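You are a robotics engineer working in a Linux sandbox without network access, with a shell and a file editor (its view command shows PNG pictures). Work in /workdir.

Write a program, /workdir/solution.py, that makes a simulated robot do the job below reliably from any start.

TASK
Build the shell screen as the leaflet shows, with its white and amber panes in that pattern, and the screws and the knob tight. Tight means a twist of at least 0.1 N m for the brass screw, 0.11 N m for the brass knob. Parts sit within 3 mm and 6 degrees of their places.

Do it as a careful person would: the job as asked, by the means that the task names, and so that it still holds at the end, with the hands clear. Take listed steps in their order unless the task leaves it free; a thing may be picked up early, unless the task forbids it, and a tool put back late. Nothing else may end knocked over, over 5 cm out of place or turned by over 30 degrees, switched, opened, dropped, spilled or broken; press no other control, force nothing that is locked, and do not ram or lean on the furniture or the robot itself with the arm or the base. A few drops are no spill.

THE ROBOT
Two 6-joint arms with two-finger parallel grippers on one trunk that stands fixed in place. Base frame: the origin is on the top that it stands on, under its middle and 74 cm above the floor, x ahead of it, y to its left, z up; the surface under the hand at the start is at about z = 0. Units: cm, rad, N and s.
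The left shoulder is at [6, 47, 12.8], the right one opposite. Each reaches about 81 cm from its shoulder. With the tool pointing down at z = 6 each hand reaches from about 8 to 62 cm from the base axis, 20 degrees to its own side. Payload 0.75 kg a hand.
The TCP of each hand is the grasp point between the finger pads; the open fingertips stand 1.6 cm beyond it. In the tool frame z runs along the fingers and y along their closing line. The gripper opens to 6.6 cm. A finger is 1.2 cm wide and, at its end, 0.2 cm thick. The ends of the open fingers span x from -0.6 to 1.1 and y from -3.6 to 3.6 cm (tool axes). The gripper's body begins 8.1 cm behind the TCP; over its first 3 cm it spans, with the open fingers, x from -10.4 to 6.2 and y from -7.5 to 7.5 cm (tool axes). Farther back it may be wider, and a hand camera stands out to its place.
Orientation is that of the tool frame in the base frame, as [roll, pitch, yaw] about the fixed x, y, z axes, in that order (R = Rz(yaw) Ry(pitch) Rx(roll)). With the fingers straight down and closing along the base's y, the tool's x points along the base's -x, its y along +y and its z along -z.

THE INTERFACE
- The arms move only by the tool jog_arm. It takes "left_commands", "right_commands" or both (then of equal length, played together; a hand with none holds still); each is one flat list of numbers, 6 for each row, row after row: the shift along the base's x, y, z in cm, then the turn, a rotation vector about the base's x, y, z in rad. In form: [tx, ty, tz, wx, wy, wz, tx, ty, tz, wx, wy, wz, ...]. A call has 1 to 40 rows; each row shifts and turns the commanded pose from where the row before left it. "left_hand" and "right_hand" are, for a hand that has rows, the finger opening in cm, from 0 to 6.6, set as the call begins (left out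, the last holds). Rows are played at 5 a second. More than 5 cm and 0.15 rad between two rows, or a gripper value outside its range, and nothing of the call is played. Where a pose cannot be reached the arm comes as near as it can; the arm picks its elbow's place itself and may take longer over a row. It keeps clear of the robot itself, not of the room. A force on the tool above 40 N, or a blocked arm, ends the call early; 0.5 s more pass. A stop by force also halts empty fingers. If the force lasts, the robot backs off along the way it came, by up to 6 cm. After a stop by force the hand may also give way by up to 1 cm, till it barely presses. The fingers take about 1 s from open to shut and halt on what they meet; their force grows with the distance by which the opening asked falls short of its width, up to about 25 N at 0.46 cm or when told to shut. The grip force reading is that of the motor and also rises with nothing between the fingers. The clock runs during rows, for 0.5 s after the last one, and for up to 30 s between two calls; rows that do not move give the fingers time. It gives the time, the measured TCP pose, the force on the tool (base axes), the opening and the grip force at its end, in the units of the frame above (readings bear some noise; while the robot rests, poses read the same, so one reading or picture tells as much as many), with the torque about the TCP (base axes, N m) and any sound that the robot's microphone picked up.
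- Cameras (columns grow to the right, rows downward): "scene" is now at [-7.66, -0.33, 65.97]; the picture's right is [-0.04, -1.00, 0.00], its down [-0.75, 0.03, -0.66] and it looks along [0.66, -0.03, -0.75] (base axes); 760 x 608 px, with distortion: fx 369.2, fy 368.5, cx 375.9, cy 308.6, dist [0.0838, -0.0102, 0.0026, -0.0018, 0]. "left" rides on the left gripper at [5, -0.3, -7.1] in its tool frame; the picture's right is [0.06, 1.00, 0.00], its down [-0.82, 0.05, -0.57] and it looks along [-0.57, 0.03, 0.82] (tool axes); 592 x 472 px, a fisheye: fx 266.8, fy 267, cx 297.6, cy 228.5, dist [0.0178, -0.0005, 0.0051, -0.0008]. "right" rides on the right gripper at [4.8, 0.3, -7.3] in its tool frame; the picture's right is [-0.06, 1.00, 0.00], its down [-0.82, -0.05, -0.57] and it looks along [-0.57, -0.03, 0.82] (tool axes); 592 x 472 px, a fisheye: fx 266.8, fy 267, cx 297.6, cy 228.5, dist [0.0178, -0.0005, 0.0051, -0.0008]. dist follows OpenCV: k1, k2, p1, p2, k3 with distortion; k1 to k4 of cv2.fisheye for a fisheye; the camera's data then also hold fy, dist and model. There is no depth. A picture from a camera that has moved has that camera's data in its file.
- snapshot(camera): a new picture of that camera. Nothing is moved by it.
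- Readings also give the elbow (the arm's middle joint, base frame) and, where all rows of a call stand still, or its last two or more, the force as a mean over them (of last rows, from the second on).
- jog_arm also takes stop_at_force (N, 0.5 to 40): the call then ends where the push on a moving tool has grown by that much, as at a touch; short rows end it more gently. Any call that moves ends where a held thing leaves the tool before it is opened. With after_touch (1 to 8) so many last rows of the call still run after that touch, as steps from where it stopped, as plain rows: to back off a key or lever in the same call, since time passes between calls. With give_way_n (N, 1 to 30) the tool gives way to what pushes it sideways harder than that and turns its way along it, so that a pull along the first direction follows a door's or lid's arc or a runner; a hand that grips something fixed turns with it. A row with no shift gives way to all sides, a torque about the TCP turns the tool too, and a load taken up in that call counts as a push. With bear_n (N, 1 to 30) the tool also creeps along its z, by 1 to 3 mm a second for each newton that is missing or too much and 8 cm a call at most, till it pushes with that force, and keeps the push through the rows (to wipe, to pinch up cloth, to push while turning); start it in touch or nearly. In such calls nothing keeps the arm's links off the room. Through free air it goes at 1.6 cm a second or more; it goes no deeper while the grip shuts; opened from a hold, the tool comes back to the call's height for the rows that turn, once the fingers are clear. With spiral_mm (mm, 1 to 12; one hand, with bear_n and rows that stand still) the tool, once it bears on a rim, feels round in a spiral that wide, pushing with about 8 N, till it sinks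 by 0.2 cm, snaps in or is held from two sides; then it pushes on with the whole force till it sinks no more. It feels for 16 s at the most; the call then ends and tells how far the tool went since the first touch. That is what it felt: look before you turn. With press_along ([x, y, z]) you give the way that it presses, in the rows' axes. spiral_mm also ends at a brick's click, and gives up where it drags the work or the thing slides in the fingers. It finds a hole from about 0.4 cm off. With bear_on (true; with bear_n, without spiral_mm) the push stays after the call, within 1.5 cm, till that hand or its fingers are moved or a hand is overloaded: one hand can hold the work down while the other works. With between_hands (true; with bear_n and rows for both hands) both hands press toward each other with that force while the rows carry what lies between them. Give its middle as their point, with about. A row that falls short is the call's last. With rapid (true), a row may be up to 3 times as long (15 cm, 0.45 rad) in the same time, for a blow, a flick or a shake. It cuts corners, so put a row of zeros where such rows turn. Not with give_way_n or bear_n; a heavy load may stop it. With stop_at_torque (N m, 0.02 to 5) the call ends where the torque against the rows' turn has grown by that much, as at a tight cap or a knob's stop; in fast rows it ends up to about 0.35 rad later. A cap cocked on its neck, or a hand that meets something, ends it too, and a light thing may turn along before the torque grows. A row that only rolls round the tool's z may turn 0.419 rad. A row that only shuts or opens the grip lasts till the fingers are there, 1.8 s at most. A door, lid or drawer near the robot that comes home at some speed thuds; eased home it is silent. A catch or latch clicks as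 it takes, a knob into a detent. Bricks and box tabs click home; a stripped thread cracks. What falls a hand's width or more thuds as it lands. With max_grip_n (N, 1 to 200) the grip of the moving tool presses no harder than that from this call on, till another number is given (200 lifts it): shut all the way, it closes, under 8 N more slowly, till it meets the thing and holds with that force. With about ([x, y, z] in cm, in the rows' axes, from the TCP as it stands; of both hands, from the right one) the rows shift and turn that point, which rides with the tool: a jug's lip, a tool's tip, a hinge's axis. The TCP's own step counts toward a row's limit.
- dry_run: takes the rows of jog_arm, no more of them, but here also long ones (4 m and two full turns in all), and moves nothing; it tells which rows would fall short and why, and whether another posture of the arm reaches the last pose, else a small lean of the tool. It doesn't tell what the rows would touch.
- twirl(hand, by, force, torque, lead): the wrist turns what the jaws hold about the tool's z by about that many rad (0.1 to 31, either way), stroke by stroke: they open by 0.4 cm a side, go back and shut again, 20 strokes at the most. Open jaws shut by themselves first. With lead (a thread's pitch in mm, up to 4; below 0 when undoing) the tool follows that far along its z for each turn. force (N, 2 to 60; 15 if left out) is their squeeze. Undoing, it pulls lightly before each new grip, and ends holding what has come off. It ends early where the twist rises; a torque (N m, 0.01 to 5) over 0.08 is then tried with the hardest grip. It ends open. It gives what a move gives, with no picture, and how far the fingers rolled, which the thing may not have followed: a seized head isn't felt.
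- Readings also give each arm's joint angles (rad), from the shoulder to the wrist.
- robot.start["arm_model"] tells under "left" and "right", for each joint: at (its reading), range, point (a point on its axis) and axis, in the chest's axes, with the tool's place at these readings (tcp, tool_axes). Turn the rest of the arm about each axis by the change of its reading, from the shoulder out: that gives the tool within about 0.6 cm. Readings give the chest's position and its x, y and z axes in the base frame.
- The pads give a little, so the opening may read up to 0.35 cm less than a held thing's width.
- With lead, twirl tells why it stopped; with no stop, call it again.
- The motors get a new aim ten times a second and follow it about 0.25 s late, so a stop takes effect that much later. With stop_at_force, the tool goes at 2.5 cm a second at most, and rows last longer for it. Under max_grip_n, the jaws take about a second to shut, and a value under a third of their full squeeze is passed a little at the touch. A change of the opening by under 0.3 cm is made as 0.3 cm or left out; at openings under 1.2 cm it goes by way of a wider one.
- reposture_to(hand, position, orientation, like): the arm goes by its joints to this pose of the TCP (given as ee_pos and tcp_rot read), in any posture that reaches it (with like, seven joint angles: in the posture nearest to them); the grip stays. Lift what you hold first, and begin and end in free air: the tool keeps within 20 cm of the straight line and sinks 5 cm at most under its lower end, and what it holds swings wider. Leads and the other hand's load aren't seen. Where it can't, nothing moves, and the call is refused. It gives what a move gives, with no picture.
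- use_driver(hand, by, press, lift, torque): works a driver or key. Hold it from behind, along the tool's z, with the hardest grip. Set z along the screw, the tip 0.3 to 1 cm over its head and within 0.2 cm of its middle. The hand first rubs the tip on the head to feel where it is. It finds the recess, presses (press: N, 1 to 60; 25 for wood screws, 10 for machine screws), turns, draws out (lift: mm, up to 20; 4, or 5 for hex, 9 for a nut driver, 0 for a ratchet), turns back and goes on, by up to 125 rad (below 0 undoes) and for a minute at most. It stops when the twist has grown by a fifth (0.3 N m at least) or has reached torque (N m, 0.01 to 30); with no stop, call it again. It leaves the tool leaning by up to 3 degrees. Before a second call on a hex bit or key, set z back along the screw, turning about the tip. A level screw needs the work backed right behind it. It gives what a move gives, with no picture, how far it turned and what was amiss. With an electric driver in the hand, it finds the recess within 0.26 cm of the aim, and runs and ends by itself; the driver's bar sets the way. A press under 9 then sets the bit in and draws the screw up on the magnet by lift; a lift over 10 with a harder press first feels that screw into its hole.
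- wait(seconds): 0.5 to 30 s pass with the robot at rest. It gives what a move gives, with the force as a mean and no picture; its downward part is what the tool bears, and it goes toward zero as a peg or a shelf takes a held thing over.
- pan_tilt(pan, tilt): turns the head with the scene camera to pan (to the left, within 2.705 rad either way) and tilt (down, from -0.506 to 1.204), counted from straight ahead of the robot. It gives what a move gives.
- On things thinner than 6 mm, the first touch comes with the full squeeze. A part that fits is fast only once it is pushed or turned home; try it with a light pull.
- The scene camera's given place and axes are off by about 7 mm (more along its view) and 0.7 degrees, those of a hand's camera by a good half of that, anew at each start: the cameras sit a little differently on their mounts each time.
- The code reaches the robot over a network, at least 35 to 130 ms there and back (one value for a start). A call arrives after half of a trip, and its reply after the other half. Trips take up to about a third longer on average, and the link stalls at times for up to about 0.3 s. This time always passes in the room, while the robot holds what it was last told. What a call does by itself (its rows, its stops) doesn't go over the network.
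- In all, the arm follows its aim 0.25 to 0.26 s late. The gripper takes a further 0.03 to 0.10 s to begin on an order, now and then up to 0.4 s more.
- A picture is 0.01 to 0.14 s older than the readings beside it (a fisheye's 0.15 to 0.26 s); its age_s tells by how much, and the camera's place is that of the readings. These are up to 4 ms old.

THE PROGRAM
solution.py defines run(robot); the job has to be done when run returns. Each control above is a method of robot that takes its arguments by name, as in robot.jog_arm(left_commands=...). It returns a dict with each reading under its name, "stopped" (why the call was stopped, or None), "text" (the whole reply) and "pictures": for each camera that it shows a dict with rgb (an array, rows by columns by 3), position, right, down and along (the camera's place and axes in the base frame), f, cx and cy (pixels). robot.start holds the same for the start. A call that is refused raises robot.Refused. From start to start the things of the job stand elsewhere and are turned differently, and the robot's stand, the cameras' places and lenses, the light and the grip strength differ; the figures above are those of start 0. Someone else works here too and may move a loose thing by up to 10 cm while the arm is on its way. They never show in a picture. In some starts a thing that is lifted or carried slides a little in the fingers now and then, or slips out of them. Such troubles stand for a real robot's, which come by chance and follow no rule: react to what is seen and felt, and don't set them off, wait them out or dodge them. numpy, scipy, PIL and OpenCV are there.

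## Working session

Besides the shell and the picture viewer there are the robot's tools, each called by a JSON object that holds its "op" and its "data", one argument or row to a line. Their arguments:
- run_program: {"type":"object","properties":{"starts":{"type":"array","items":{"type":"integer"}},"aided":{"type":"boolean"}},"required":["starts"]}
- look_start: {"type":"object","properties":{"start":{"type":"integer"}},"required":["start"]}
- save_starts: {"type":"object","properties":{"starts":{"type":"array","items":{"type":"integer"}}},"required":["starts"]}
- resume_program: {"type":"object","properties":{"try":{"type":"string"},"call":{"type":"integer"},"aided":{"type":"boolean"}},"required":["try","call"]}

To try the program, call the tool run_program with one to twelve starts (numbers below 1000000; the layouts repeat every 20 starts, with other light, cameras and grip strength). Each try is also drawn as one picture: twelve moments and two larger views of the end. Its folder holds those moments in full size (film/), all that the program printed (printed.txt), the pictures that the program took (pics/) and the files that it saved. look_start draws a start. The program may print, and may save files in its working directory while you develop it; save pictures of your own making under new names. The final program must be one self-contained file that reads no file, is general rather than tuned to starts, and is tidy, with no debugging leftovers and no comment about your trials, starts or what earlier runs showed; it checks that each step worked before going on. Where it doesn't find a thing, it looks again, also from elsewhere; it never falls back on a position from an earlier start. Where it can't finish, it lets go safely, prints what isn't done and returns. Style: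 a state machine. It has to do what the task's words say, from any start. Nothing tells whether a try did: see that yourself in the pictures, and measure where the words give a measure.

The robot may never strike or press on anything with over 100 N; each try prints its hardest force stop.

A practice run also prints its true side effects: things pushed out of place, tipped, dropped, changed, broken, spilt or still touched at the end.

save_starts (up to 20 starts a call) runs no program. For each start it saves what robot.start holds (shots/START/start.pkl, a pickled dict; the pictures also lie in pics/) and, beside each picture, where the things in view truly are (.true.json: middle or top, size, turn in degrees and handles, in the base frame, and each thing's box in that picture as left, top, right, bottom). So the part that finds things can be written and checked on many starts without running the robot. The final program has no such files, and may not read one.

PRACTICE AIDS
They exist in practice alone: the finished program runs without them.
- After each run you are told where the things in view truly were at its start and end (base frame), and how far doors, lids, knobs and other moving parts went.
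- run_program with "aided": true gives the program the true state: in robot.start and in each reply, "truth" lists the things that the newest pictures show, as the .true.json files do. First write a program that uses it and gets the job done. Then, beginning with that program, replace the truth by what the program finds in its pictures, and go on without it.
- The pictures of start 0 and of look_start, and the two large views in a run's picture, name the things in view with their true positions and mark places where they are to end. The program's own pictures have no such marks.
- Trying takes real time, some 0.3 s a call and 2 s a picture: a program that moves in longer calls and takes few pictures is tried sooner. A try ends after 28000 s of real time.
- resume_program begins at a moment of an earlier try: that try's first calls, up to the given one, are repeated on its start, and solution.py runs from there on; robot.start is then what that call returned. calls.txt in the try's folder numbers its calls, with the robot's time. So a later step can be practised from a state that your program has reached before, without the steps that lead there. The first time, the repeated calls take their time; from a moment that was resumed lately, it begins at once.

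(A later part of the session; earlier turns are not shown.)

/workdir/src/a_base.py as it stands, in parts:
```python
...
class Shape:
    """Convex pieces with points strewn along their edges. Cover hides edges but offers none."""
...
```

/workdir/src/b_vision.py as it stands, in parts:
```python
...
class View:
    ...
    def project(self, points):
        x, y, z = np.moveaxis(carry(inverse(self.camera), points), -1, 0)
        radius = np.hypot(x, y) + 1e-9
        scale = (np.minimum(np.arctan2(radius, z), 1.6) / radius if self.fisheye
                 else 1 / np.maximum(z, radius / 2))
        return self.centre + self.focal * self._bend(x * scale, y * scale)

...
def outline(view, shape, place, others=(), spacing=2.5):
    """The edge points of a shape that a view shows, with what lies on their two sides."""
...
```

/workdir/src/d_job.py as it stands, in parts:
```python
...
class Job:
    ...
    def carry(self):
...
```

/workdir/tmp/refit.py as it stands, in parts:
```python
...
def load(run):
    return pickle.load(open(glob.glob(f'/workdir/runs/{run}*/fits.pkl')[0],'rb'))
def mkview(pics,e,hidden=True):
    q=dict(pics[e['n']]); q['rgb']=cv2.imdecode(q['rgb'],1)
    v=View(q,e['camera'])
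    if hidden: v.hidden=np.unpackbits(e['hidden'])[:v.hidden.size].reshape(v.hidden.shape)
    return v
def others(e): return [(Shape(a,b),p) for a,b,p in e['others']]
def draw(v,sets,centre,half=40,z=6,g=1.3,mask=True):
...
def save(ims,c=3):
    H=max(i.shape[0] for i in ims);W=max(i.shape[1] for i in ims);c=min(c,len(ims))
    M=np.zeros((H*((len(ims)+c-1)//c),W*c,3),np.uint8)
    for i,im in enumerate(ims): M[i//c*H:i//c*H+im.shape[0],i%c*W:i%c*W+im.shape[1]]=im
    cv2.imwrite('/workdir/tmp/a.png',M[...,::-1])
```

View /workdir/runs/035_start1/film.png

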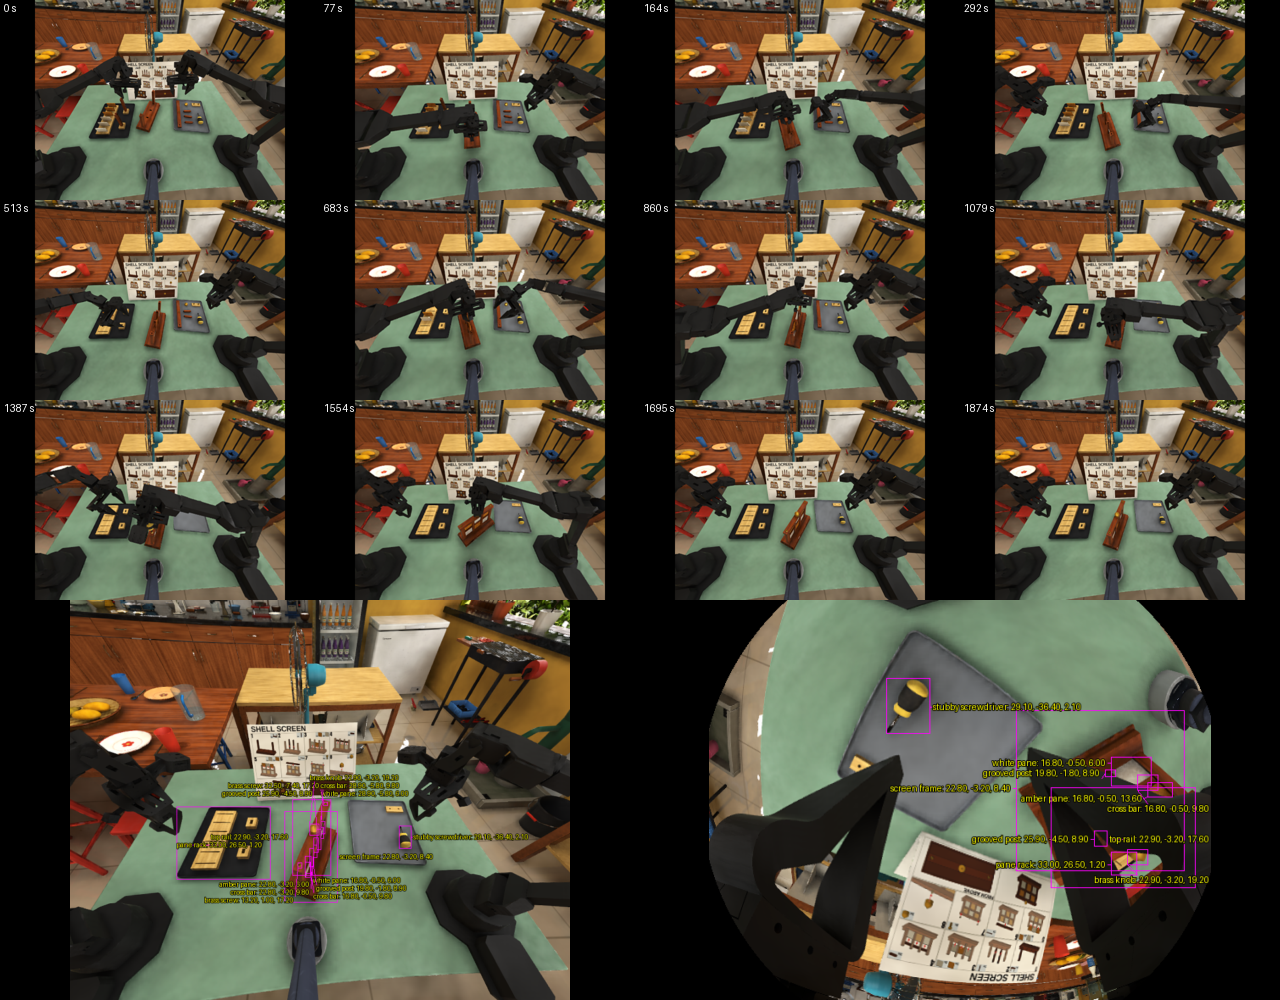

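```bash
cd /workdir && L=runs/035_start1/printed.txt; n=$(grep -n "FIND step 17" $L | head -1 | cut -d: -f1); sed -n "$n,1160p" $L | cut -c1-230; echo ...; sed -n '1161,$p' $L | grep -E "roll|==|fit 34" | cut -c1-230
```

```text
== #705 t=1474 FIND step 17 knob frame (22.97,-3.40,0.01|0.0,0.0,-18.1)
   #707 right -> (26.18,-34.46,8.51|0.0,0.0,31.9) err [0.17 0.05 0.10|0.3 -0.4 0.1] F [0.0, -0.3, 0.2] w 5.54 
   #708 fit 1 score 0.25 at (25.65,-34.44,0.41|0.0,0.0,82.3) moved [0.02 0.45 0.00|-0.0 0.0 -0.1] sd [0.04 0.03 0.14|0.4 0.4 6.5]
   #709 right -> (42.76,-28.66,8.52|0.0,0.0,26.5) err [0.01 -0.02 0.10|0.2 -0.3 -0.3] F [-1.3, -1.3, -2.2] w 5.54 
   #710 fit 1 score 0.95 at (42.32,-28.61,0.25|0.0,-0.1,47.2) moved [-0.16 0.34 -0.17|0.0 -0.1 -2.7] sd [0.04 0.02 0.11|0.4 0.4 5.2]
== #710 t=1484 GRASP step 17 knob frame (22.97,-3.40,0.01|0.0,0.0,-18.1)
   #711 right -> (42.41,-28.56,5.35|0.0,-0.0,26.9) err [0.12 0.10 0.04|0.2 0.0 -0.2] F [3.2, 2.2, 0.8] w 4.54 
   #712 fit 1 score 0.95 at (42.35,-28.55,0.18|-0.0,-0.0,42.4) moved [0.07 0.01 -0.06|-0.0 -0.0 -4.9] sd [0.02 0.01 0.05|0.4 0.4 4.0]
   #713 right -> (42.44,-28.50,3.08|0.0,-0.0,26.9) err [0.08 0.01 0.01|0.1 -0.2 -0.1] F [2.8, 1.7, -0.5] w 4.54 
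   #714 right -> (42.44,-28.50,2.28|0.0,-0.0,26.9) err [-0.02 0.01 -0.05|-0.1 0.2 0.0] F [2.8, 1.8, -0.7] w 4.54 
   #715 grip (0,) w 2.48 force 32.7
   #716 right -> (42.43,-28.51,6.20|0.0,0.1,26.9) err [-0.13 -0.06 -0.21|-0.2 0.4 -0.2] F [-0.4, 0.6, -2.9] w 2.48 
   #717 fit KNOB score 0.92 at (42.31,-28.56,3.93|-0.0,-0.2,26.8) moved [0.09 -0.00 -0.05|-0.1 -0.4 -0.0] sd [0.02 0.02 0.05|0.8 1.6 0.6]
   #717 find_held held (0.01,-0.00,-2.10|-0.1,-0.6,-0.0) 
== #717 t=1495 CARRY step 17 knob frame (22.97,-3.40,0.01|0.0,0.0,-18.1)
   #718 left -> (27.95,11.80,29.01|-0.0,-37.2,-108.1) err [0.05 -0.11 -0.08|0.2 0.1 -0.1] F [-1.0, 0.8, -1.3] w 6.59 
   #719 right -> (22.97,-3.40,22.71|0.0,0.0,-18.1) err [-0.17 0.06 0.11|0.6 -0.0 0.2] F [1.2, 2.4, 1.3] w 2.48 
   #720 fit 34 score 0.90 at (22.92,-3.53,0.01|-0.1,0.1,-18.1) moved [-0.00 -0.14 0.01|-0.1 0.0 -0.0] sd [0.06 0.01 0.03|0.0 0.1 0.1]
   #721 fit 34 score 0.88 at (23.04,-3.46,-0.02|0.1,-0.0,-18.0) moved [0.05 0.05 -0.02|0.1 -0.0 0.0] sd [0.01 0.01 0.02|0.1 0.1 0.1]
   #720 fit KNOB score 0.69 at (22.78,-3.28,20.80|0.6,-0.0,-17.8) moved [-0.02 -0.01 0.06|0.0 0.5 0.0] sd [0.02 0.02 0.05|0.8 1.6 0.6]
   #721 fit KNOB score 0.89 at (22.78,-3.28,20.88|0.7,-0.2,-17.8) moved [-0.00 -0.00 0.08|0.1 -0.2 0.0] sd [0.03 0.03 0.04|0.8 1.4 0.6]
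   #721 find_held held (-0.01,-0.01,-1.95|-0.0,-0.3,0.0) 
   #721 sight_both foot -0.28 0.13 1.87 rot [ 0.67 -0.24  0.27] held [ 0.01 -0.01  1.95] [([23.0, -3.2, 22.2], -143.0, 1)]
== #721 t=1503 INSERT step 17 knob frame (22.99,-3.49,0.01|0.0,0.0,-18.1)
   #722 right -> (23.02,-3.48,21.46|0.0,0.0,-18.1) err [-0.01 0.05 -0.25|0.0 0.2 -0.2] F [3.3, 5.3, 1.5] w 2.48 
   #727 fit 34 score 0.90 at (23.00,-3.50,0.00|0.0,0.0,-18.0) moved [0.01 -0.01 -0.01|0.0 0.0 0.0] sd [0.07 0.01 0.02|0.0 0.1 0.0]
   #728 fit 34 score 0.89 at (23.00,-3.50,0.00|0.0,0.0,-18.1) moved [0.00 0.02 -0.00|0.0 -0.0 -0.0] sd [0.01 0.01 0.02|0.1 0.1 0.1]
   #727 fit KNOB score 0.82 at (22.92,-3.53,19.64|0.2,-0.2,-18.2) moved [-0.02 0.00 -0.04|0.0 -0.1 0.0] sd [0.02 0.02 0.05|0.8 1.6 0.6]
   #728 fit KNOB score 0.82 at (22.92,-3.54,19.67|0.3,-0.4,-18.2) moved [0.01 -0.00 0.04|0.0 -0.2 0.0] sd [0.03 0.03 0.05|0.8 1.4 0.6]
   #728 find_held held (-0.02,-0.01,-1.96|0.0,-0.7,0.0) 
   #728 sight_both foot -0.06 -0.04 0.66 rot [ 0.26 -0.45 -0.17] held [ 0.02 -0.01  1.96] [([23.2, -3.5, 21.0], -144.0, 0)]
   #728 aim [0 0] calls 7 foot -0.06 -0.04 0.66 rot [ 0.26 -0.45 -0.17] held [ 0.02 -0.01  1.96] [([23.2, -3.5, 21.0], -144.0, 0)]
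   #729 dip 1.36 (23.08,-3.42,20.79|-0.8,0.2,-18.3) F [-0.4, -2.5, 0.6]
   #730 fit 34 score 0.88 at (23.01,-3.50,0.01|-0.0,0.0,-18.0) moved [0.02 0.02 0.00|-0.0 0.0 0.0] sd [0.07 0.01 0.02|0.0 0.1 0.0]
   #731 fit 34 score 0.89 at (23.00,-3.50,0.01|-0.0,0.0,-18.0) moved [-0.01 -0.02 0.00|-0.0 0.0 -0.0] sd [0.01 0.01 0.02|0.1 0.1 0.1]
   #730 fit KNOB score 0.79 at (22.96,-3.39,18.88|-0.7,-0.5,-18.2) moved [-0.02 0.00 -0.00|0.0 -0.0 -0.0] sd [0.02 0.02 0.05|0.8 1.6 0.6]
   #731 fit KNOB score 0.84 at (22.98,-3.39,18.89|-0.7,-0.5,-18.2) moved [0.01 -0.00 0.01|0.0 -0.0 0.0] sd [0.03 0.03 0.06|0.8 1.5 0.6]
   #731 find_held held (-0.02,-0.01,-1.95|0.1,-0.8,0.0) 
   #731 sight_both foot -0.07 0.08 -0.12 rot [-0.67 -0.52 -0.19] held [ 0.02 -0.01  1.95] [([23.3, -3.3, 20.2], -144.0, 1)]
   #732 dip -0.62 (23.03,-3.46,21.24|-0.2,0.2,-18.2) F [-3.0, -4.1, -5.8]
   #733 fit 34 score 0.89 at (23.01,-3.49,0.02|0.0,0.0,-18.0) moved [-0.01 -0.00 0.02|0.0 0.0 -0.0] sd [0.06 0.01 0.02|0.0 0.1 0.0]
   #734 fit 34 score 0.89 at (23.01,-3.49,0.01|0.0,0.0,-18.0) moved [-0.01 0.00 0.00|0.0 0.0 -0.0] sd [0.01 0.01 0.02|0.1 0.1 0.1]
   #733 fit KNOB score 0.79 at (22.97,-3.43,19.31|-0.1,-0.6,-18.2) moved [-0.01 0.00 -0.01|0.0 -0.1 -0.0] sd [0.02 0.02 0.05|0.8 1.6 0.6]
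   #734 fit KNOB score 0.85 at (22.98,-3.44,19.30|-0.1,-0.6,-18.2) moved [0.01 0.00 -0.01|0.0 0.0 0.0] sd [0.03 0.03 0.06|0.8 1.5 0.6]
   #734 find_held held (-0.02,-0.00,-1.97|0.1,-0.8,0.0) 
   #734 sight_both foot -0.06 0.04 0.29 rot [-0.07 -0.61 -0.17] held [ 0.02 -0.    1.97] [([23.3, -3.4, 20.7], -144.0, 0)]
   #735 aim [0 0] calls 3 foot -0.02 0.01 0.28 rot [-0.08 -0.63 -0.16] held [ 0.02 -0.    1.97] [([23.3, -3.4, 20.7], -144.0, 0)]
   #736 dip 0.98 (23.08,-3.39,20.37|-1.5,0.3,-18.3) F [0.4, -0.5, -1.9]
   #737 fit 34 score 0.89 at (23.04,-3.52,-0.00|-0.3,0.0,-17.9) moved [0.03 -0.01 -0.01|-0.3 -0.0 0.1] sd [0.07 0.01 0.02|0.0 0.1 0.1]
   #738 fit 34 score 0.88 at (23.05,-3.44,0.02|-0.1,0.0,-18.0) moved [-0.01 -0.11 0.01|-0.1 0.0 -0.0] sd [0.01 0.01 0.02|0.1 0.1 0.1]
   #737 fit KNOB score 0.74 at (22.99,-3.31,18.49|-1.1,-0.2,-18.2) moved [-0.00 0.01 0.04|0.0 0.2 -0.0] sd [0.02 0.02 0.06|0.8 1.6 0.6]
   #738 fit KNOB score 0.64 at (23.00,-3.31,18.46|-1.1,0.1,-18.2) moved [0.01 0.00 -0.03|-0.0 0.3 0.0] sd [0.04 0.03 0.07|0.8 1.5 0.6]
   #738 find_held held (-0.01,0.00,-1.96|0.1,-0.3,0.0) 
   #738 sight_both foot -0.09 0.01 -0.55 rot [-1.08  0.05 -0.25] held [0.01 0.   1.96] [([23.3, -3.3, 19.8], -144.0, 0)]
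   #739 right -> (23.10,-3.35,19.90|0.0,0.0,-18.0) err [-0.07 -0.09 0.44|0.3 -0.0 -0.2] F [0.9, 2.6, 4.5] w 2.48 T
== #739 t=1527 FASTEN step 17 knob frame (23.08,-3.35,0.01|0.0,0.0,-18.0)
   #740 left -> (22.00,31.00,26.00|0.0,-0.0,-34.4) err [0.02 -0.12 -0.18|-0.7 0.2 0.5] F [0.7, -0.5, -1.1] w 6.59 
   #741 roll (2.85, 0.2) {} -> False at 2.84 Tz 0.016 (23.01,-3.40,20.34|-0.2,0.6,-93.1) w 2.48 
   #742 grip (4.0600000000000005,) w 4.1 force 0.0
   #743 roll (-2.85, 0.4) {} -> False at -2.84 Tz -0.035 (23.10,-3.36,20.10|-0.4,0.6,-127.6) w 4.1 [([33.2, -6.8, 17.2], 28.0, 0), ([13.2, -0.1, 17.2], 29.0, 0), ([23.3, -3.4, 19.8], 140.0, 0)]
   #744 fit 34 score 0.80 at (22.95,-3.23,0.08|0.3,0.0,-18.0) moved [-0.16 0.07 0.07|0.3 0.0 -0.0] sd [0.01 0.01 0.01|0.0 0.1 0.0]
   #745 right -> (22.88,-3.48,20.49|0.0,-0.0,-127.6) err [0.00 0.04 -0.27|0.2 0.0 0.1] F [0.4, 1.7, -0.4] w 4.1 
   #746 right -> (22.88,-3.48,20.49|0.0,-0.0,-127.6) err [-0.02 -0.02 -0.07|0.1 0.0 0.0] F [-1.6, -4.1, -4.5] w 4.1 
   #747 grip (0,) w 2.52 force 33.3
   #748 roll (2.85, 0.2) {'stop_at_torque': 0.14} -> False at 2.85 Tz 0.044 (22.81,-3.47,20.42|-0.2,0.1,-93.3) w 2.52 
   #749 grip (4.0600000000000005,) w 4.03 force 0.0
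   #750 roll (-2.85, 0.4) {} -> False at -2.84 Tz -0.033 (22.92,-3.35,20.67|-0.2,0.5,-127.2) w 4.03 [([29.3, -11.8, 17.2], -8.0, 0), ([17.1, 5.4, 17.2], -7.0, 0), ([23.2, -3.2, 19.7], 175.0, 0)]
   #751 fit 34 score 0.12 at (22.98,-3.35,0.01|0.0,0.0,-18.0) moved [0.03 0.06 -0.00|0.0 -0.0 0.0] sd [0.04 0.02 0.03|0.1 0.1 0.1]
FASTEN: the frame is not where it was
== #751 t=1561 RECOVER step 17 knob frame (22.94,-3.40,0.01|0.0,0.0,-18.0)
   #752 grip (6.6,) w 6.59 force 0.1
   #753 grip (5.53,) w 5.51 force 0.1
   #755 right -> (22.00,-31.00,26.00|0.0,-0.0,34.4) err [-0.02 -0.09 0.32|0.1 -0.3 -0.1] F [-0.9, -0.6, -2.5] w 5.51 
   #757 left -> (16.00,8.00,26.00|-0.0,-5.7,0.0) err [0.01 -0.05 -0.15|-0.5 0.4 0.4] F [0.2, -2.4, 1.1] w 6.59 
   #758 fit 34 score 0.10 at (22.93,-3.45,-0.00|0.0,0.0,-18.4) moved [0.01 -0.05 -0.00|0.0 0.0 -0.4] sd [0.09 0.06 0.06|0.1 0.2 0.5]
   #758 fit 34 score 0.79 at (23.15,-3.17,0.01|0.1,-0.1,-53.7) moved [0.28 -0.33 0.01|0.1 -0.1 0.3] sd [0.02 0.01 0.04|0.1 0.1 0.1]
== #758 t=1580 PARK step 17 knob frame (23.07,-3.19,-0.00|0.0,-0.0,-53.8)
   #759 left -> (16.91,5.19,23.43|0.0,-0.0,-53.8) err [-0.01 0.09 -0.12|-0.1 0.1 0.3] F [-2.2, 7.9, -5.3] w 5.0 
...
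   #760 fit 34 score 0.80 at (23.06,-3.17,0.00|0.1,0.1,-53.8) moved [-0.02 0.01 0.00|0.0 0.1 -0.1] sd [0.02 0.01 0.03|0.0 0.1 0.0]
   #768 fit 34 score 0.79 at (20.80,-6.13,-0.02|0.1,0.0,-35.5) moved [0.07 0.10 -0.02|0.1 0.0 0.3] sd [0.03 0.01 0.03|0.0 0.1 0.1]
   #771 fit 34 score 0.90 at (20.55,-6.16,-0.03|-0.0,0.2,-35.6) moved [-0.19 -0.14 -0.02|-0.1 0.2 -0.1] sd [0.03 0.02 0.03|0.0 0.1 0.1]
   #778 fit 34 score 0.94 at (22.98,-3.02,-0.03|0.0,0.1,-16.4) moved [-0.24 0.03 -0.03|0.0 0.1 -0.1] sd [0.03 0.01 0.03|0.0 0.1 0.1]
== #779 t=1631 FASTEN step 17 knob frame (23.02,-3.04,-0.01|0.0,0.0,-16.4)
   #781 roll (-2.85, 0.4) {} -> False at -2.84 Tz -0.016 (23.01,-2.99,21.84|-0.8,0.5,-127.3) w 4.03 [([33.3, -6.0, 17.2], 29.0, 0), ([13.1, 0.1, 17.2], 31.0, 0), ([23.2, -3.0, 19.7], -147.0, 0)]
   #782 fit 34 score 0.80 at (23.08,-2.95,0.07|0.1,-0.1,-16.3) moved [0.03 0.11 0.08|0.1 -0.1 0.2] sd [0.02 0.01 0.02|0.0 0.1 0.0]
   #787 roll (2.85, 0.2) {'stop_at_torque': 0.14} -> False at 2.84 Tz 0.027 (23.02,-3.12,20.42|0.1,0.3,-92.9) w 2.45 
   #789 roll (-2.85, 0.4) {} -> False at -2.85 Tz -0.041 (22.88,-3.12,20.42|-0.3,0.0,-127.0) w 4.07 [([33.3, -6.0, 17.2], 29.0, 0), ([13.1, 0.1, 17.2], 31.0, 0), ([23.2, -3.0, 19.6], -110.0, 0)]
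   #790 fit 34 score 0.80 at (22.97,-3.00,0.01|-0.0,-0.0,-16.2) moved [-0.04 -0.03 0.01|-0.0 -0.1 0.1] sd [0.01 0.01 0.01|0.0 0.1 0.0]
   #794 roll (2.85, 0.2) {'stop_at_torque': 0.14} -> False at 2.84 Tz 0.048 (22.88,-3.19,20.14|-0.1,-0.3,-93.0) w 2.45 
   #796 roll (-2.85, 0.4) {} -> False at -2.84 Tz -0.074 (22.80,-3.11,20.26|-0.3,-0.2,-127.1) w 4.07 [([31.9, -8.8, 17.2], 13.0, 0), ([14.2, 2.6, 17.2], 15.0, 0), ([23.1, -3.1, 19.5], -77.0, 0)]
   #797 fit 34 score 0.15 at (22.96,-3.03,0.01|0.0,0.0,-16.3) moved [0.03 -0.06 0.00|-0.0 -0.0 -0.0] sd [0.03 0.02 0.02|0.1 0.1 0.1]
== #797 t=1680 RECOVER step 17 knob frame (22.95,-2.97,0.00|0.0,0.0,-16.2)
== #802 t=1694 PARK step 17 knob frame (22.93,-3.16,-0.00|0.0,-0.0,-32.4)
   #804 fit 34 score 0.80 at (22.85,-3.34,0.02|-0.1,-0.1,-32.2) moved [0.03 -0.19 0.02|-0.1 -0.1 0.2] sd [0.02 0.01 0.03|0.0 0.1 0.1]
   #812 fit 34 score 0.81 at (21.75,-4.22,-0.03|0.2,0.0,-24.2) moved [0.06 0.12 -0.03|0.2 0.0 0.4] sd [0.03 0.01 0.03|0.0 0.1 0.1]
   #815 fit 34 score 0.93 at (21.67,-4.36,-0.06|-0.0,0.1,-24.3) moved [-0.04 -0.08 -0.06|-0.1 0.1 -0.1] sd [0.03 0.01 0.03|0.0 0.1 0.1]
   #822 fit 34 score 0.94 at (22.79,-3.02,-0.01|0.1,0.1,-15.9) moved [-0.17 0.04 -0.01|0.1 0.1 -0.1] sd [0.03 0.01 0.03|0.0 0.1 0.1]
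== #823 t=1742 FASTEN step 17 knob frame (22.82,-3.05,-0.01|0.0,0.0,-15.9)
   #825 roll (-2.85, 0.4) {} -> False at -2.85 Tz -0.003 (22.90,-2.93,21.79|-0.8,0.9,-127.0) w 4.03 [([33.1, -5.9, 17.2], 30.0, 0), ([12.9, 0.0, 17.2], 32.0, 0), ([23.0, -3.0, 19.5], -60.0, 0)]
   #826 fit 34 score 0.80 at (22.86,-2.93,0.06|0.1,-0.1,-15.9) moved [0.00 0.13 0.07|0.1 -0.1 0.1] sd [0.02 0.01 0.02|0.0 0.1 0.0]
   #831 roll (2.85, 0.2) {'stop_at_torque': 0.14} -> False at 2.84 Tz 0.034 (22.78,-3.15,20.33|-0.0,0.0,-92.8) w 2.48 
   #833 roll (-2.85, 0.4) {} -> False at -2.84 Tz -0.005 (22.75,-3.05,20.46|-0.2,0.3,-127.1) w 4.1 [([32.9, -6.5, 17.2], 27.0, 0), ([13.0, 0.4, 17.2], 29.0, 0), ([23.0, -3.1, 19.4], -25.0, 0)]
   #834 fit 34 score 0.82 at (22.74,-3.07,0.02|0.0,-0.1,-18.7) moved [-0.04 -0.11 0.01|0.0 -0.1 -2.8] sd [0.01 0.01 0.01|0.0 0.1 0.0]
   #840 roll (2.85, 0.2) {'stop_at_torque': 0.14} -> False at 2.84 Tz 0.083 (22.69,-3.30,20.34|0.3,-0.2,-92.7) w 2.45 
   #842 roll (-2.85, 0.4) {} -> False at -2.84 Tz -0.028 (22.57,-3.22,20.55|0.0,0.1,-127.2) w 4.07 [([32.9, -6.6, 17.2], 27.0, 0), ([13.0, 0.4, 17.2], 29.0, 0), ([23.0, -3.1, 19.4], 10.0, 0)]
   #843 fit 34 score 0.79 at (22.68,-3.06,0.01|0.0,-0.0,-18.7) moved [0.01 -0.01 0.00|-0.0 -0.0 -0.1] sd [0.01 0.01 0.01|0.0 0.1 0.0]
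   #850 roll (2.85, 0.2) {'stop_at_torque': 0.14} -> False at 2.84 Tz 0.059 (22.61,-3.34,20.17|0.1,-0.4,-92.7) w 2.45 
   #852 roll (-2.85, 0.4) {} -> False at -2.84 Tz -0.006 (22.59,-3.21,20.36|0.1,0.0,-126.9) w 4.07 [([32.5, -7.4, 17.2], 23.0, 0), ([13.2, 1.0, 17.2], 25.0, 0), ([22.9, -3.2, 19.3], 44.0, 0)]
   #853 fit 34 score 0.27 at (22.67,-3.09,-0.03|-0.0,-0.0,-18.8) moved [0.02 -0.04 -0.03|-0.1 -0.1 -0.1] sd [0.02 0.01 0.02|0.1 0.1 0.1]
== #853 t=1819 RECOVER step 17 knob frame (22.67,-3.04,0.00|0.0,0.0,-18.7)
== #858 t=1834 PARK step 17 knob frame (22.63,-3.28,-0.00|-0.0,-0.0,-23.0)
== #858 t=1834 FASTEN step 17 knob frame (22.63,-3.28,-0.00|-0.0,-0.0,-23.0)
   #860 roll (-2.85, 0.4) {} -> False at -2.85 Tz 0.011 (22.64,-3.41,21.94|-0.4,0.8,-126.8) w 4.07 [([32.5, -7.4, 17.2], 23.0, 0), ([13.2, 1.0, 17.2], 25.0, 0), ([22.9, -3.2, 19.3], 44.0, 0)]
   #861 fit 34 score 0.82 at (22.54,-3.13,-0.00|0.0,0.1,-23.0) moved [-0.14 0.10 -0.00|0.0 0.1 0.0] sd [0.01 0.01 0.02|0.0 0.1 0.0]
   #865 roll (2.85, 0.2) {'stop_at_torque': 0.14} -> True at 0.56 Tz -0.216 (22.61,-3.29,20.34|-0.0,-0.9,38.1) w 2.52 
   #866 roll (2.85, 0.1) {'stop_at_torque': 0.14} -> True at 0.83 Tz -0.249 (22.61,-3.29,20.34|0.4,-0.6,22.4) w 2.45 
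== #868 t=1861 CHECK step 17 knob frame (22.61,-3.18,-0.00|-0.0,-0.0,-23.0)
   #870 fit 34 score 0.90 at (22.60,-3.25,-0.01|-0.0,0.0,-23.1) moved [0.02 -0.06 -0.01|-0.0 0.0 -0.1] sd [0.05 0.01 0.02|0.0 0.1 0.0]
== #871 t=1869 FINISH step 18 knob frame (22.61,-3.24,-0.00|-0.0,0.0,-23.1)
```

```bash
cd /workdir && sed -n 195,225p runs/035_start3/printed.txt | cut -c1-200; echo; sed -n 449,475p runs/035_start7/printed.txt | cut -c1-200; echo; sed -n 955,970p runs/035_start5/printed.txt | cut -c1-200; grep -h -A6 "CHECK step" runs/035*/printed.txt | grep -E "fit [A-Z1]+ score" | awk '{print $3,$5,$9,$10,$11}' | sort | column -c 200
```

```text
   #100 grip (3.1,) w 3.14 force 0.1
   #101 left -> (26.88,3.97,21.00|-0.8,0.2,15.3) err [0.12 -0.02 -0.16|0.0 0.0 0.3] F [3.6, -7.8, 3.8] w 3.14 
== #101 t=211 CHECK step 1 post frame (23.22,2.95,-0.01|-0.0,0.0,15.6)
   #102 left -> (22.00,31.00,26.00|0.0,-0.0,-34.4) err [-0.07 -0.05 0.16|-0.1 -0.5 0.2] F [-0.1, -0.2, 0.6] w 3.14 
   #103 fit 18 score 0.86 at (23.22,2.98,-0.01|-0.0,0.0,15.6) moved [0.00 0.02 0.00|0.0 -0.0 -0.0] sd [0.01 0.02 0.01|0.1 0.1 0.1]
   #103 fit POST score 0.84 at (26.45,3.87,1.51|0.1,0.0,15.6) moved [-0.00 -0.00 0.42|0.1 0.0 -0.0] sd [0.03 0.05 0.05|0.6 0.2 0.6]
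CHECK: the post is not quite home
== #103 t=215 RECOVER step 1 post frame (23.21,2.97,-0.01|-0.0,0.0,15.6)
   #104 grip (4.640000000000001,) w 4.62 force 0.0
   #105 grip (6.6,) w 6.58 force 0.0
   #106 right -> (22.00,-31.00,26.00|0.0,-0.0,34.4) err [0.04 -0.02 0.15|0.5 -0.3 0.0] F [2.2, 1.3, 2.6] w 6.58 
== #107 t=225 PARK step 1 post frame (23.32,3.04,0.00|-0.0,-0.0,15.7)
== #107 t=225 CHECK step 1 post frame (23.32,3.04,0.00|-0.0,-0.0,15.7)
   #108 right -> (30.88,-11.46,13.00|-0.0,-37.2,105.7) err [0.00 -0.03 0.05|-0.2 -0.2 0.1] F [-1.8, -1.2, -2.0] w 6.58 
   #109 fit 18 score 0.85 at (23.22,2.95,-0.03|-0.0,-0.0,15.7) moved [-0.12 -0.06 -0.03|-0.0 -0.0 0.0] sd [0.01 0.02 0.01|0.1 0.1 0.1]
   #109 fit POST score 0.86 at (26.47,3.87,1.39|0.1,0.0,15.6) moved [-0.02 -0.01 0.29|0.1 0.0 -0.0] sd [0.03 0.05 0.05|0.6 0.2 0.6]
== #109 t=229 PARK step 2 white pane frame (23.24,2.97,-0.00|0.0,-0.0,15.6)
== #109 t=229 FIND step 2 white pane frame (23.24,2.97,-0.00|0.0,-0.0,15.6)
   #111 left -> (22.16,29.61,12.81|-0.0,0.1,-86.6) err [0.09 -0.15 -0.10|0.0 -0.3 -0.4] F [1.2, -0.6, -1.5] w 3.22 
   #112 fit ON_RACK score 0.91 at (32.31,30.36,0.76|-0.3,0.3,3.8) moved [0.18 -0.24 0.35|-0.4 0.3 0.1] sd [0.01 0.02 0.04|0.4 0.2 0.1]
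   #112 fit 1 score 0.91 at (22.34,29.68,0.81|0.3,0.3,93.8) moved [-0.02 -0.01 0.00|0.0 -0.0 -0.0] sd [0.07 0.05 0.04|0.5 0.5 0.3]
== #112 t=235 GRASP step 2 white pane frame (23.24,2.97,-0.00|0.0,-0.0,15.6)
   #113 left -> (22.36,29.33,10.21|0.0,-0.0,-86.2) err [0.05 -0.05 0.07|0.1 -0.3 0.0] F [-0.3, -0.2, 0.4] w 2.24 
   #114 fit ON_RACK score 0.85 at (32.34,30.40,0.85|-0.2,-0.2,3.9) moved [0.03 0.03 0.09|0.1 -0.4 0.1] sd [0.01 0.01 0.03|0.3 0.2 0.1]
   #114 fit 1 score 0.99 at (22.38,29.71,0.83|-0.1,0.2,93.9) moved [-0.00 -0.02 0.01|0.1 0.0 -0.1] sd [0.06 0.05 0.04|0.5 0.5 0.2]
   #115 left -> (22.40,29.36,8.03|0.0,-0.0,-86.1) err [0.04 0.02 -0.00|0.0 -0.3 0.2] F [-1.8, 1.1, -2.2] w 2.24 
   #116 left -> (22.40,29.36,7.23|0.0,-0.0,-86.1) err [-0.02 -0.01 -0.01|-0.2 -0.1 0.2] F [1.2, 0.7, 1.5] w 2.24 
   #117 grip (0,) w 0.11 force 32.8
   #118 left -> (22.39,29.35,11.23|0.0,-0.1,-86.1) err [0.03 -0.05 0.01|0.2 0.2 0.1] F [-0.7, -1.5, -1.7] w 0.11 
   #119 fit 1 score 0.93 at (22.40,29.74,4.83|-0.1,0.1,-86.1) moved [-0.03 -0.01 -0.00|-0.1 -0.3 -0.1] sd [0.05 0.04 0.07|0.4 0.4 0.2]
   #119 find_held held (-0.41,-0.01,-6.39|-0.1,-0.1,-0.1) 

   #274 right -> (23.24,-2.90,21.00|0.4,0.7,-16.2) err [-0.17 -0.25 -0.12|-0.4 0.1 0.1] F [-4.4, -10.0, -7.2] w 2.7 
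== #274 t=552 CHECK step 6 cross bar frame (22.97,-2.79,-0.03|-0.0,0.0,-15.9)
   #275 right -> (22.00,-31.00,26.00|0.0,-0.0,34.4) err [0.04 -0.10 0.25|-0.0 -0.6 0.1] F [3.6, 0.9, 1.8] w 2.7 
   #276 left -> (27.35,12.61,17.94|-0.0,-37.3,-105.8) err [-0.06 -0.05 0.19|-0.1 -0.1 0.1] F [1.9, -1.6, -0.5] w 6.57 
   #277 fit 27 score 0.80 at (22.98,-2.82,0.03|-0.1,-0.0,-15.8) moved [0.01 -0.02 0.06|-0.1 -0.1 0.1] sd [0.01 0.02 0.02|0.1 0.1 0.1]
   #277 fit BAR score 0.60 at (22.94,-2.76,8.50|-0.1,0.0,-15.8) moved [-0.01 0.00 -0.45|-0.0 0.0 0.0] sd [0.08 0.05 0.04|0.6 0.8 0.6]
CHECK: the cross bar is not quite home
== #277 t=558 RECOVER step 6 cross bar frame (22.95,-2.78,-0.03|-0.1,0.0,-15.8)
   #278 grip (6.6,) w 6.57 force 0.1
   #279 left -> (22.00,31.00,26.00|0.0,-0.0,-34.4) err [-0.11 0.06 -0.07|-0.8 -0.2 0.3] F [0.2, 0.1, -0.8] w 6.57 
   #280 grip (4.2,) w 4.18 force 0.0
== #281 t=568 PARK step 6 cross bar frame (22.97,-2.81,-0.00|0.0,0.0,-16.1)
== #281 t=568 CHECK step 6 cross bar frame (22.97,-2.81,-0.00|0.0,0.0,-16.1)
   #282 left -> (27.41,12.56,17.98|-0.0,-37.2,-106.1) err [0.06 0.07 -0.11|0.4 -0.4 0.3] F [-1.8, 1.0, -3.6] w 6.57 
   #283 fit 27 score 0.76 at (22.95,-2.74,-0.02|-0.0,-0.0,-15.9) moved [-0.04 0.05 -0.02|-0.0 -0.0 0.2] sd [0.01 0.02 0.02|0.1 0.1 0.1]
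   #283 fit BAR score 0.64 at (22.94,-2.75,9.00|0.0,-0.4,-15.9) moved [-0.01 0.00 0.03|0.1 -0.4 -0.0] sd [0.09 0.05 0.04|0.6 0.8 0.6]
== #283 t=573 PARK step 7 cross bar frame (22.95,-2.76,-0.01|-0.0,-0.0,-15.9)
== #283 t=573 FIND step 7 cross bar frame (22.95,-2.76,-0.01|-0.0,-0.0,-15.9)
   #285 right -> (34.82,-30.24,8.50|-0.0,-0.0,97.6) err [0.22 0.04 0.13|0.1 -0.7 -0.1] F [4.5, 2.1, 1.0] w 4.18 
   #286 fit 3 score 0.90 at (34.61,-30.47,0.50|0.0,-0.0,-82.7) moved [-0.15 -0.24 0.10|0.0 -0.0 -0.3] sd [0.03 0.01 0.08|0.4 0.4 0.3]
== #286 t=580 GRASP step 7 cross bar frame (22.95,-2.76,-0.01|-0.0,-0.0,-15.9)
   #287 right -> (34.56,-30.13,5.60|0.0,-0.0,97.3) err [0.15 0.03 0.02|-0.0 -0.4 0.2] F [0.8, 0.0, -0.5] w 3.19 
   #288 fit 3 score 0.88 at (34.59,-30.51,0.54|0.0,-0.1,-82.7) moved [0.03 -0.03 0.04|0.0 -0.1 0.1] sd [0.02 0.01 0.05|0.4 0.4 0.2]
   #289 right -> (34.54,-30.17,3.44|0.0,-0.0,97.3) err [0.08 0.00 0.04|0.1 -0.2 0.0] F [-1.9, -1.5, -1.6] w 3.19 
   #290 right -> (34.54,-30.17,2.64|0.0,-0.0,97.3) err [0.05 0.13 -0.08|-0.1 -0.1 0.1] F [3.5, 1.4, 0.1] w 3.19 
   #291 right -> (34.54,-30.17,2.64|0.0,-0.0,97.3) err [0.00 0.03 -0.00|-0.1 -0.1 0.1] F [6.3, 3.5, -0.2] w 3.19 
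   #292 grip (0,) w 1.06 force 32.4

   #612 fit 34 score 0.74 at (23.06,-3.29,-0.00|-0.1,0.0,-13.5) moved [0.06 -0.09 -0.00|-0.0 -0.0 -0.5] sd [0.03 0.01 0.03|0.1 0.1 0.1]
   #613 right -> (33.29,-5.78,19.46|0.0,-0.0,-139.2) err [-0.02 0.09 0.12|0.1 -0.1 0.5] F [-2.4, -3.2, -3.1] w 2.55 
   #614 right -> (33.29,-5.78,19.46|0.0,-0.0,-139.2) err [0.00 -0.05 0.04|0.1 -0.1 0.2] F [3.0, 2.9, 1.9] w 2.55 
   #615 grip (0,) w 0.91 force 32.3
   #616 jog_arm STOP stopped in row 25 (right hand): the torque grew by the amount asked; the commanded pose is now the measured on 
   #616 roll (2.85, 0.2) {'stop_at_torque': 0.05} -> True at 1.95 Tz -0.109 (33.45,-6.06,19.45|0.6,-0.5,-53.7) w 0.91 
   #617 jog_arm STOP stopped in row 3 (right hand): the torque grew by the amount asked; the commanded pose is now the measured one 
   #617 roll (2.85, 0.1) {'stop_at_torque': 0.05} -> True at 1.99 Tz -0.140 (33.46,-6.08,19.44|0.5,-0.5,-56.1) w 0.91 
   #618 grip (2.58,) w 2.59 force 0.1
   #619 right -> (33.50,-6.10,22.45|0.6,-0.6,-55.8) err [-0.09 0.00 -0.27|-0.3 0.4 0.3] F [-7.0, -9.7, -8.0] w 2.59 
== #619 t=1282 CHECK step 13 screw frame (23.06,-3.28,-0.00|-0.1,0.0,-13.5)
   #620 right -> (33.47,-5.73,22.76|-0.1,0.0,-13.5) err [0.04 0.07 -0.04|0.2 -0.3 0.7] F [5.8, 9.0, 5.0] w 2.59 
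   #621 fit 34 score 0.88 at (23.17,-3.34,0.02|-0.1,0.1,-14.1) moved [0.13 -0.04 0.02|-0.0 0.0 -0.6] sd [0.03 0.01 0.03|0.0 0.1 0.1]
   #621 fit SCREW score 0.44 at (33.51,-5.85,15.95|-0.1,0.3,-14.0) moved [0.03 -0.00 -0.31|-0.0 0.2 -0.0] sd [0.08 0.03 0.20|0.5 1.1 0.6]
CHECK: the screw is not in its seat
== #621 t=1285 RECOVER step 13 screw frame (23.20,-3.30,-0.00|-0.1,0.0,-14.0)bash: column: command not found
```

```bash
cd /workdir && grep -h -A6 "CHECK step" runs/035*/printed.txt | grep -E "fit [A-Z1]+ score" | awk '{print $3,$5,$9,$10,$11}' | cut -d'|' -f1 | sort | paste - - - -; cat > tmp/t8.py <<'EOF'
exec(open('tmp/refit.py').read())
ims=[]
for run,n,name,zc,half in (('035_start3',103,'POST',9,150),('035_start7',277,'BAR',.7,75),('035_start5',621,'SCREW',1.7,30)):
    pics,log=load(run)
    e=[e for e in log if e['n']==n and e['name']==name][0]
    v=mkview(pics,e); s=Shape(*e['shape']); oth=others(e)
    c=v.project(carry(e['guess'],[0,0,zc]))
    for p in (None,e['guess'],e['pose']):
        sets=[] if p is None else [(v.project(carry(p,outline(v,s,p,oth).points)),(0,255,0))]
        ims.append(draw(v,sets,c,half,300//half,1.3,False))
save(ims,3)
EOF
python3 tmp/t8.py
```

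```text
1 0.61 [-0.00 -0.00 -0.03	1 0.66 [0.00 -0.00 0.04	1 0.69 [-0.00 -0.00 0.05	1 0.73 [0.00 0.00 -0.02
1 0.76 [-0.00 -0.01 0.01	1 0.77 [0.00 -0.00 0.02	1 0.77 [0.00 0.00 0.12	1 0.78 [-0.00 -0.00 0.02
1 0.79 [-0.00 -0.00 -0.01	1 0.79 [-0.00 -0.00 0.04	1 0.80 [-0.00 -0.00 -0.01	1 0.80 [-0.00 -0.00 0.10
1 0.82 [-0.00 -0.00 0.03	1 0.84 [0.00 -0.00 -0.02	1 0.84 [0.00 0.00 -0.00	1 0.87 [-0.00 -0.01 0.04
1 0.88 [-0.00 -0.01 0.07	1 0.88 [0.00 0.01 -0.00	1 0.89 [0.00 -0.00 -0.01	1 0.89 [0.00 0.01 0.03
1 0.90 [-0.00 -0.00 0.03	1 0.91 [0.00 0.00 -0.04	1 0.92 [0.00 0.00 0.00	1 0.94 [0.00 0.01 0.01
BAR 0.60 [-0.01 0.00 -0.45	BAR 0.64 [-0.01 0.00 0.03	BAR 0.67 [-0.01 -0.00 0.05	BAR 0.76 [-0.01 -0.00 -0.01
BAR 0.81 [0.03 0.00 0.04	BAR 0.83 [-0.01 0.00 0.03	BAR 0.84 [-0.01 -0.00 0.03	BAR 0.85 [0.00 -0.00 0.04
BAR 0.85 [0.00 0.00 0.01	BAR 0.86 [0.00 -0.00 -0.01	BAR 0.87 [-0.02 0.00 -0.00	BAR 0.87 [0.01 0.00 -0.01
BAR 0.91 [-0.01 0.00 0.01	FRAME 0.82 [-0.00 0.00 -0.01	FRAME 0.84 [-0.01 -0.01 -0.01	FRAME 0.86 [0.02 -0.00 0.00
FRAME 0.91 [0.00 0.01 -0.01	KNOB 0.96 [0.01 -0.00 -0.03	POST 0.79 [0.00 -0.00 -0.07	POST 0.84 [-0.00 -0.00 0.42
POST 0.85 [-0.02 -0.00 0.03	POST 0.86 [-0.02 -0.01 0.29	POST 0.89 [0.03 -0.01 0.02	POST 0.90 [-0.00 -0.00 -0.01
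POST 0.92 [-0.00 -0.00 -0.01	POST 0.92 [-0.01 -0.00 -0.02	POST 0.98 [0.02 -0.01 -0.05	RAIL 0.86 [-0.03 0.01 -0.00
RAIL 0.88 [0.06 0.01 0.04	RAIL 0.89 [-0.01 0.01 -0.01	RAIL 0.90 [-0.01 0.01 -0.00	SCREW 0.44 [0.03 -0.00 -0.31
SCREW 0.65 [0.00 -0.03 -0.06	SCREW 0.71 [-0.01 -0.04 -0.02	SCREW 0.80 [-0.02 0.02 -0.17	SCREW 0.84 [-0.02 -0.05 -0.06
SCREW 0.88 [-0.03 -0.04 -0.06	SCREW 0.96 [-0.03 -0.04 0.01	SCREW 0.97 [-0.06 -0.05 -0.06	
```

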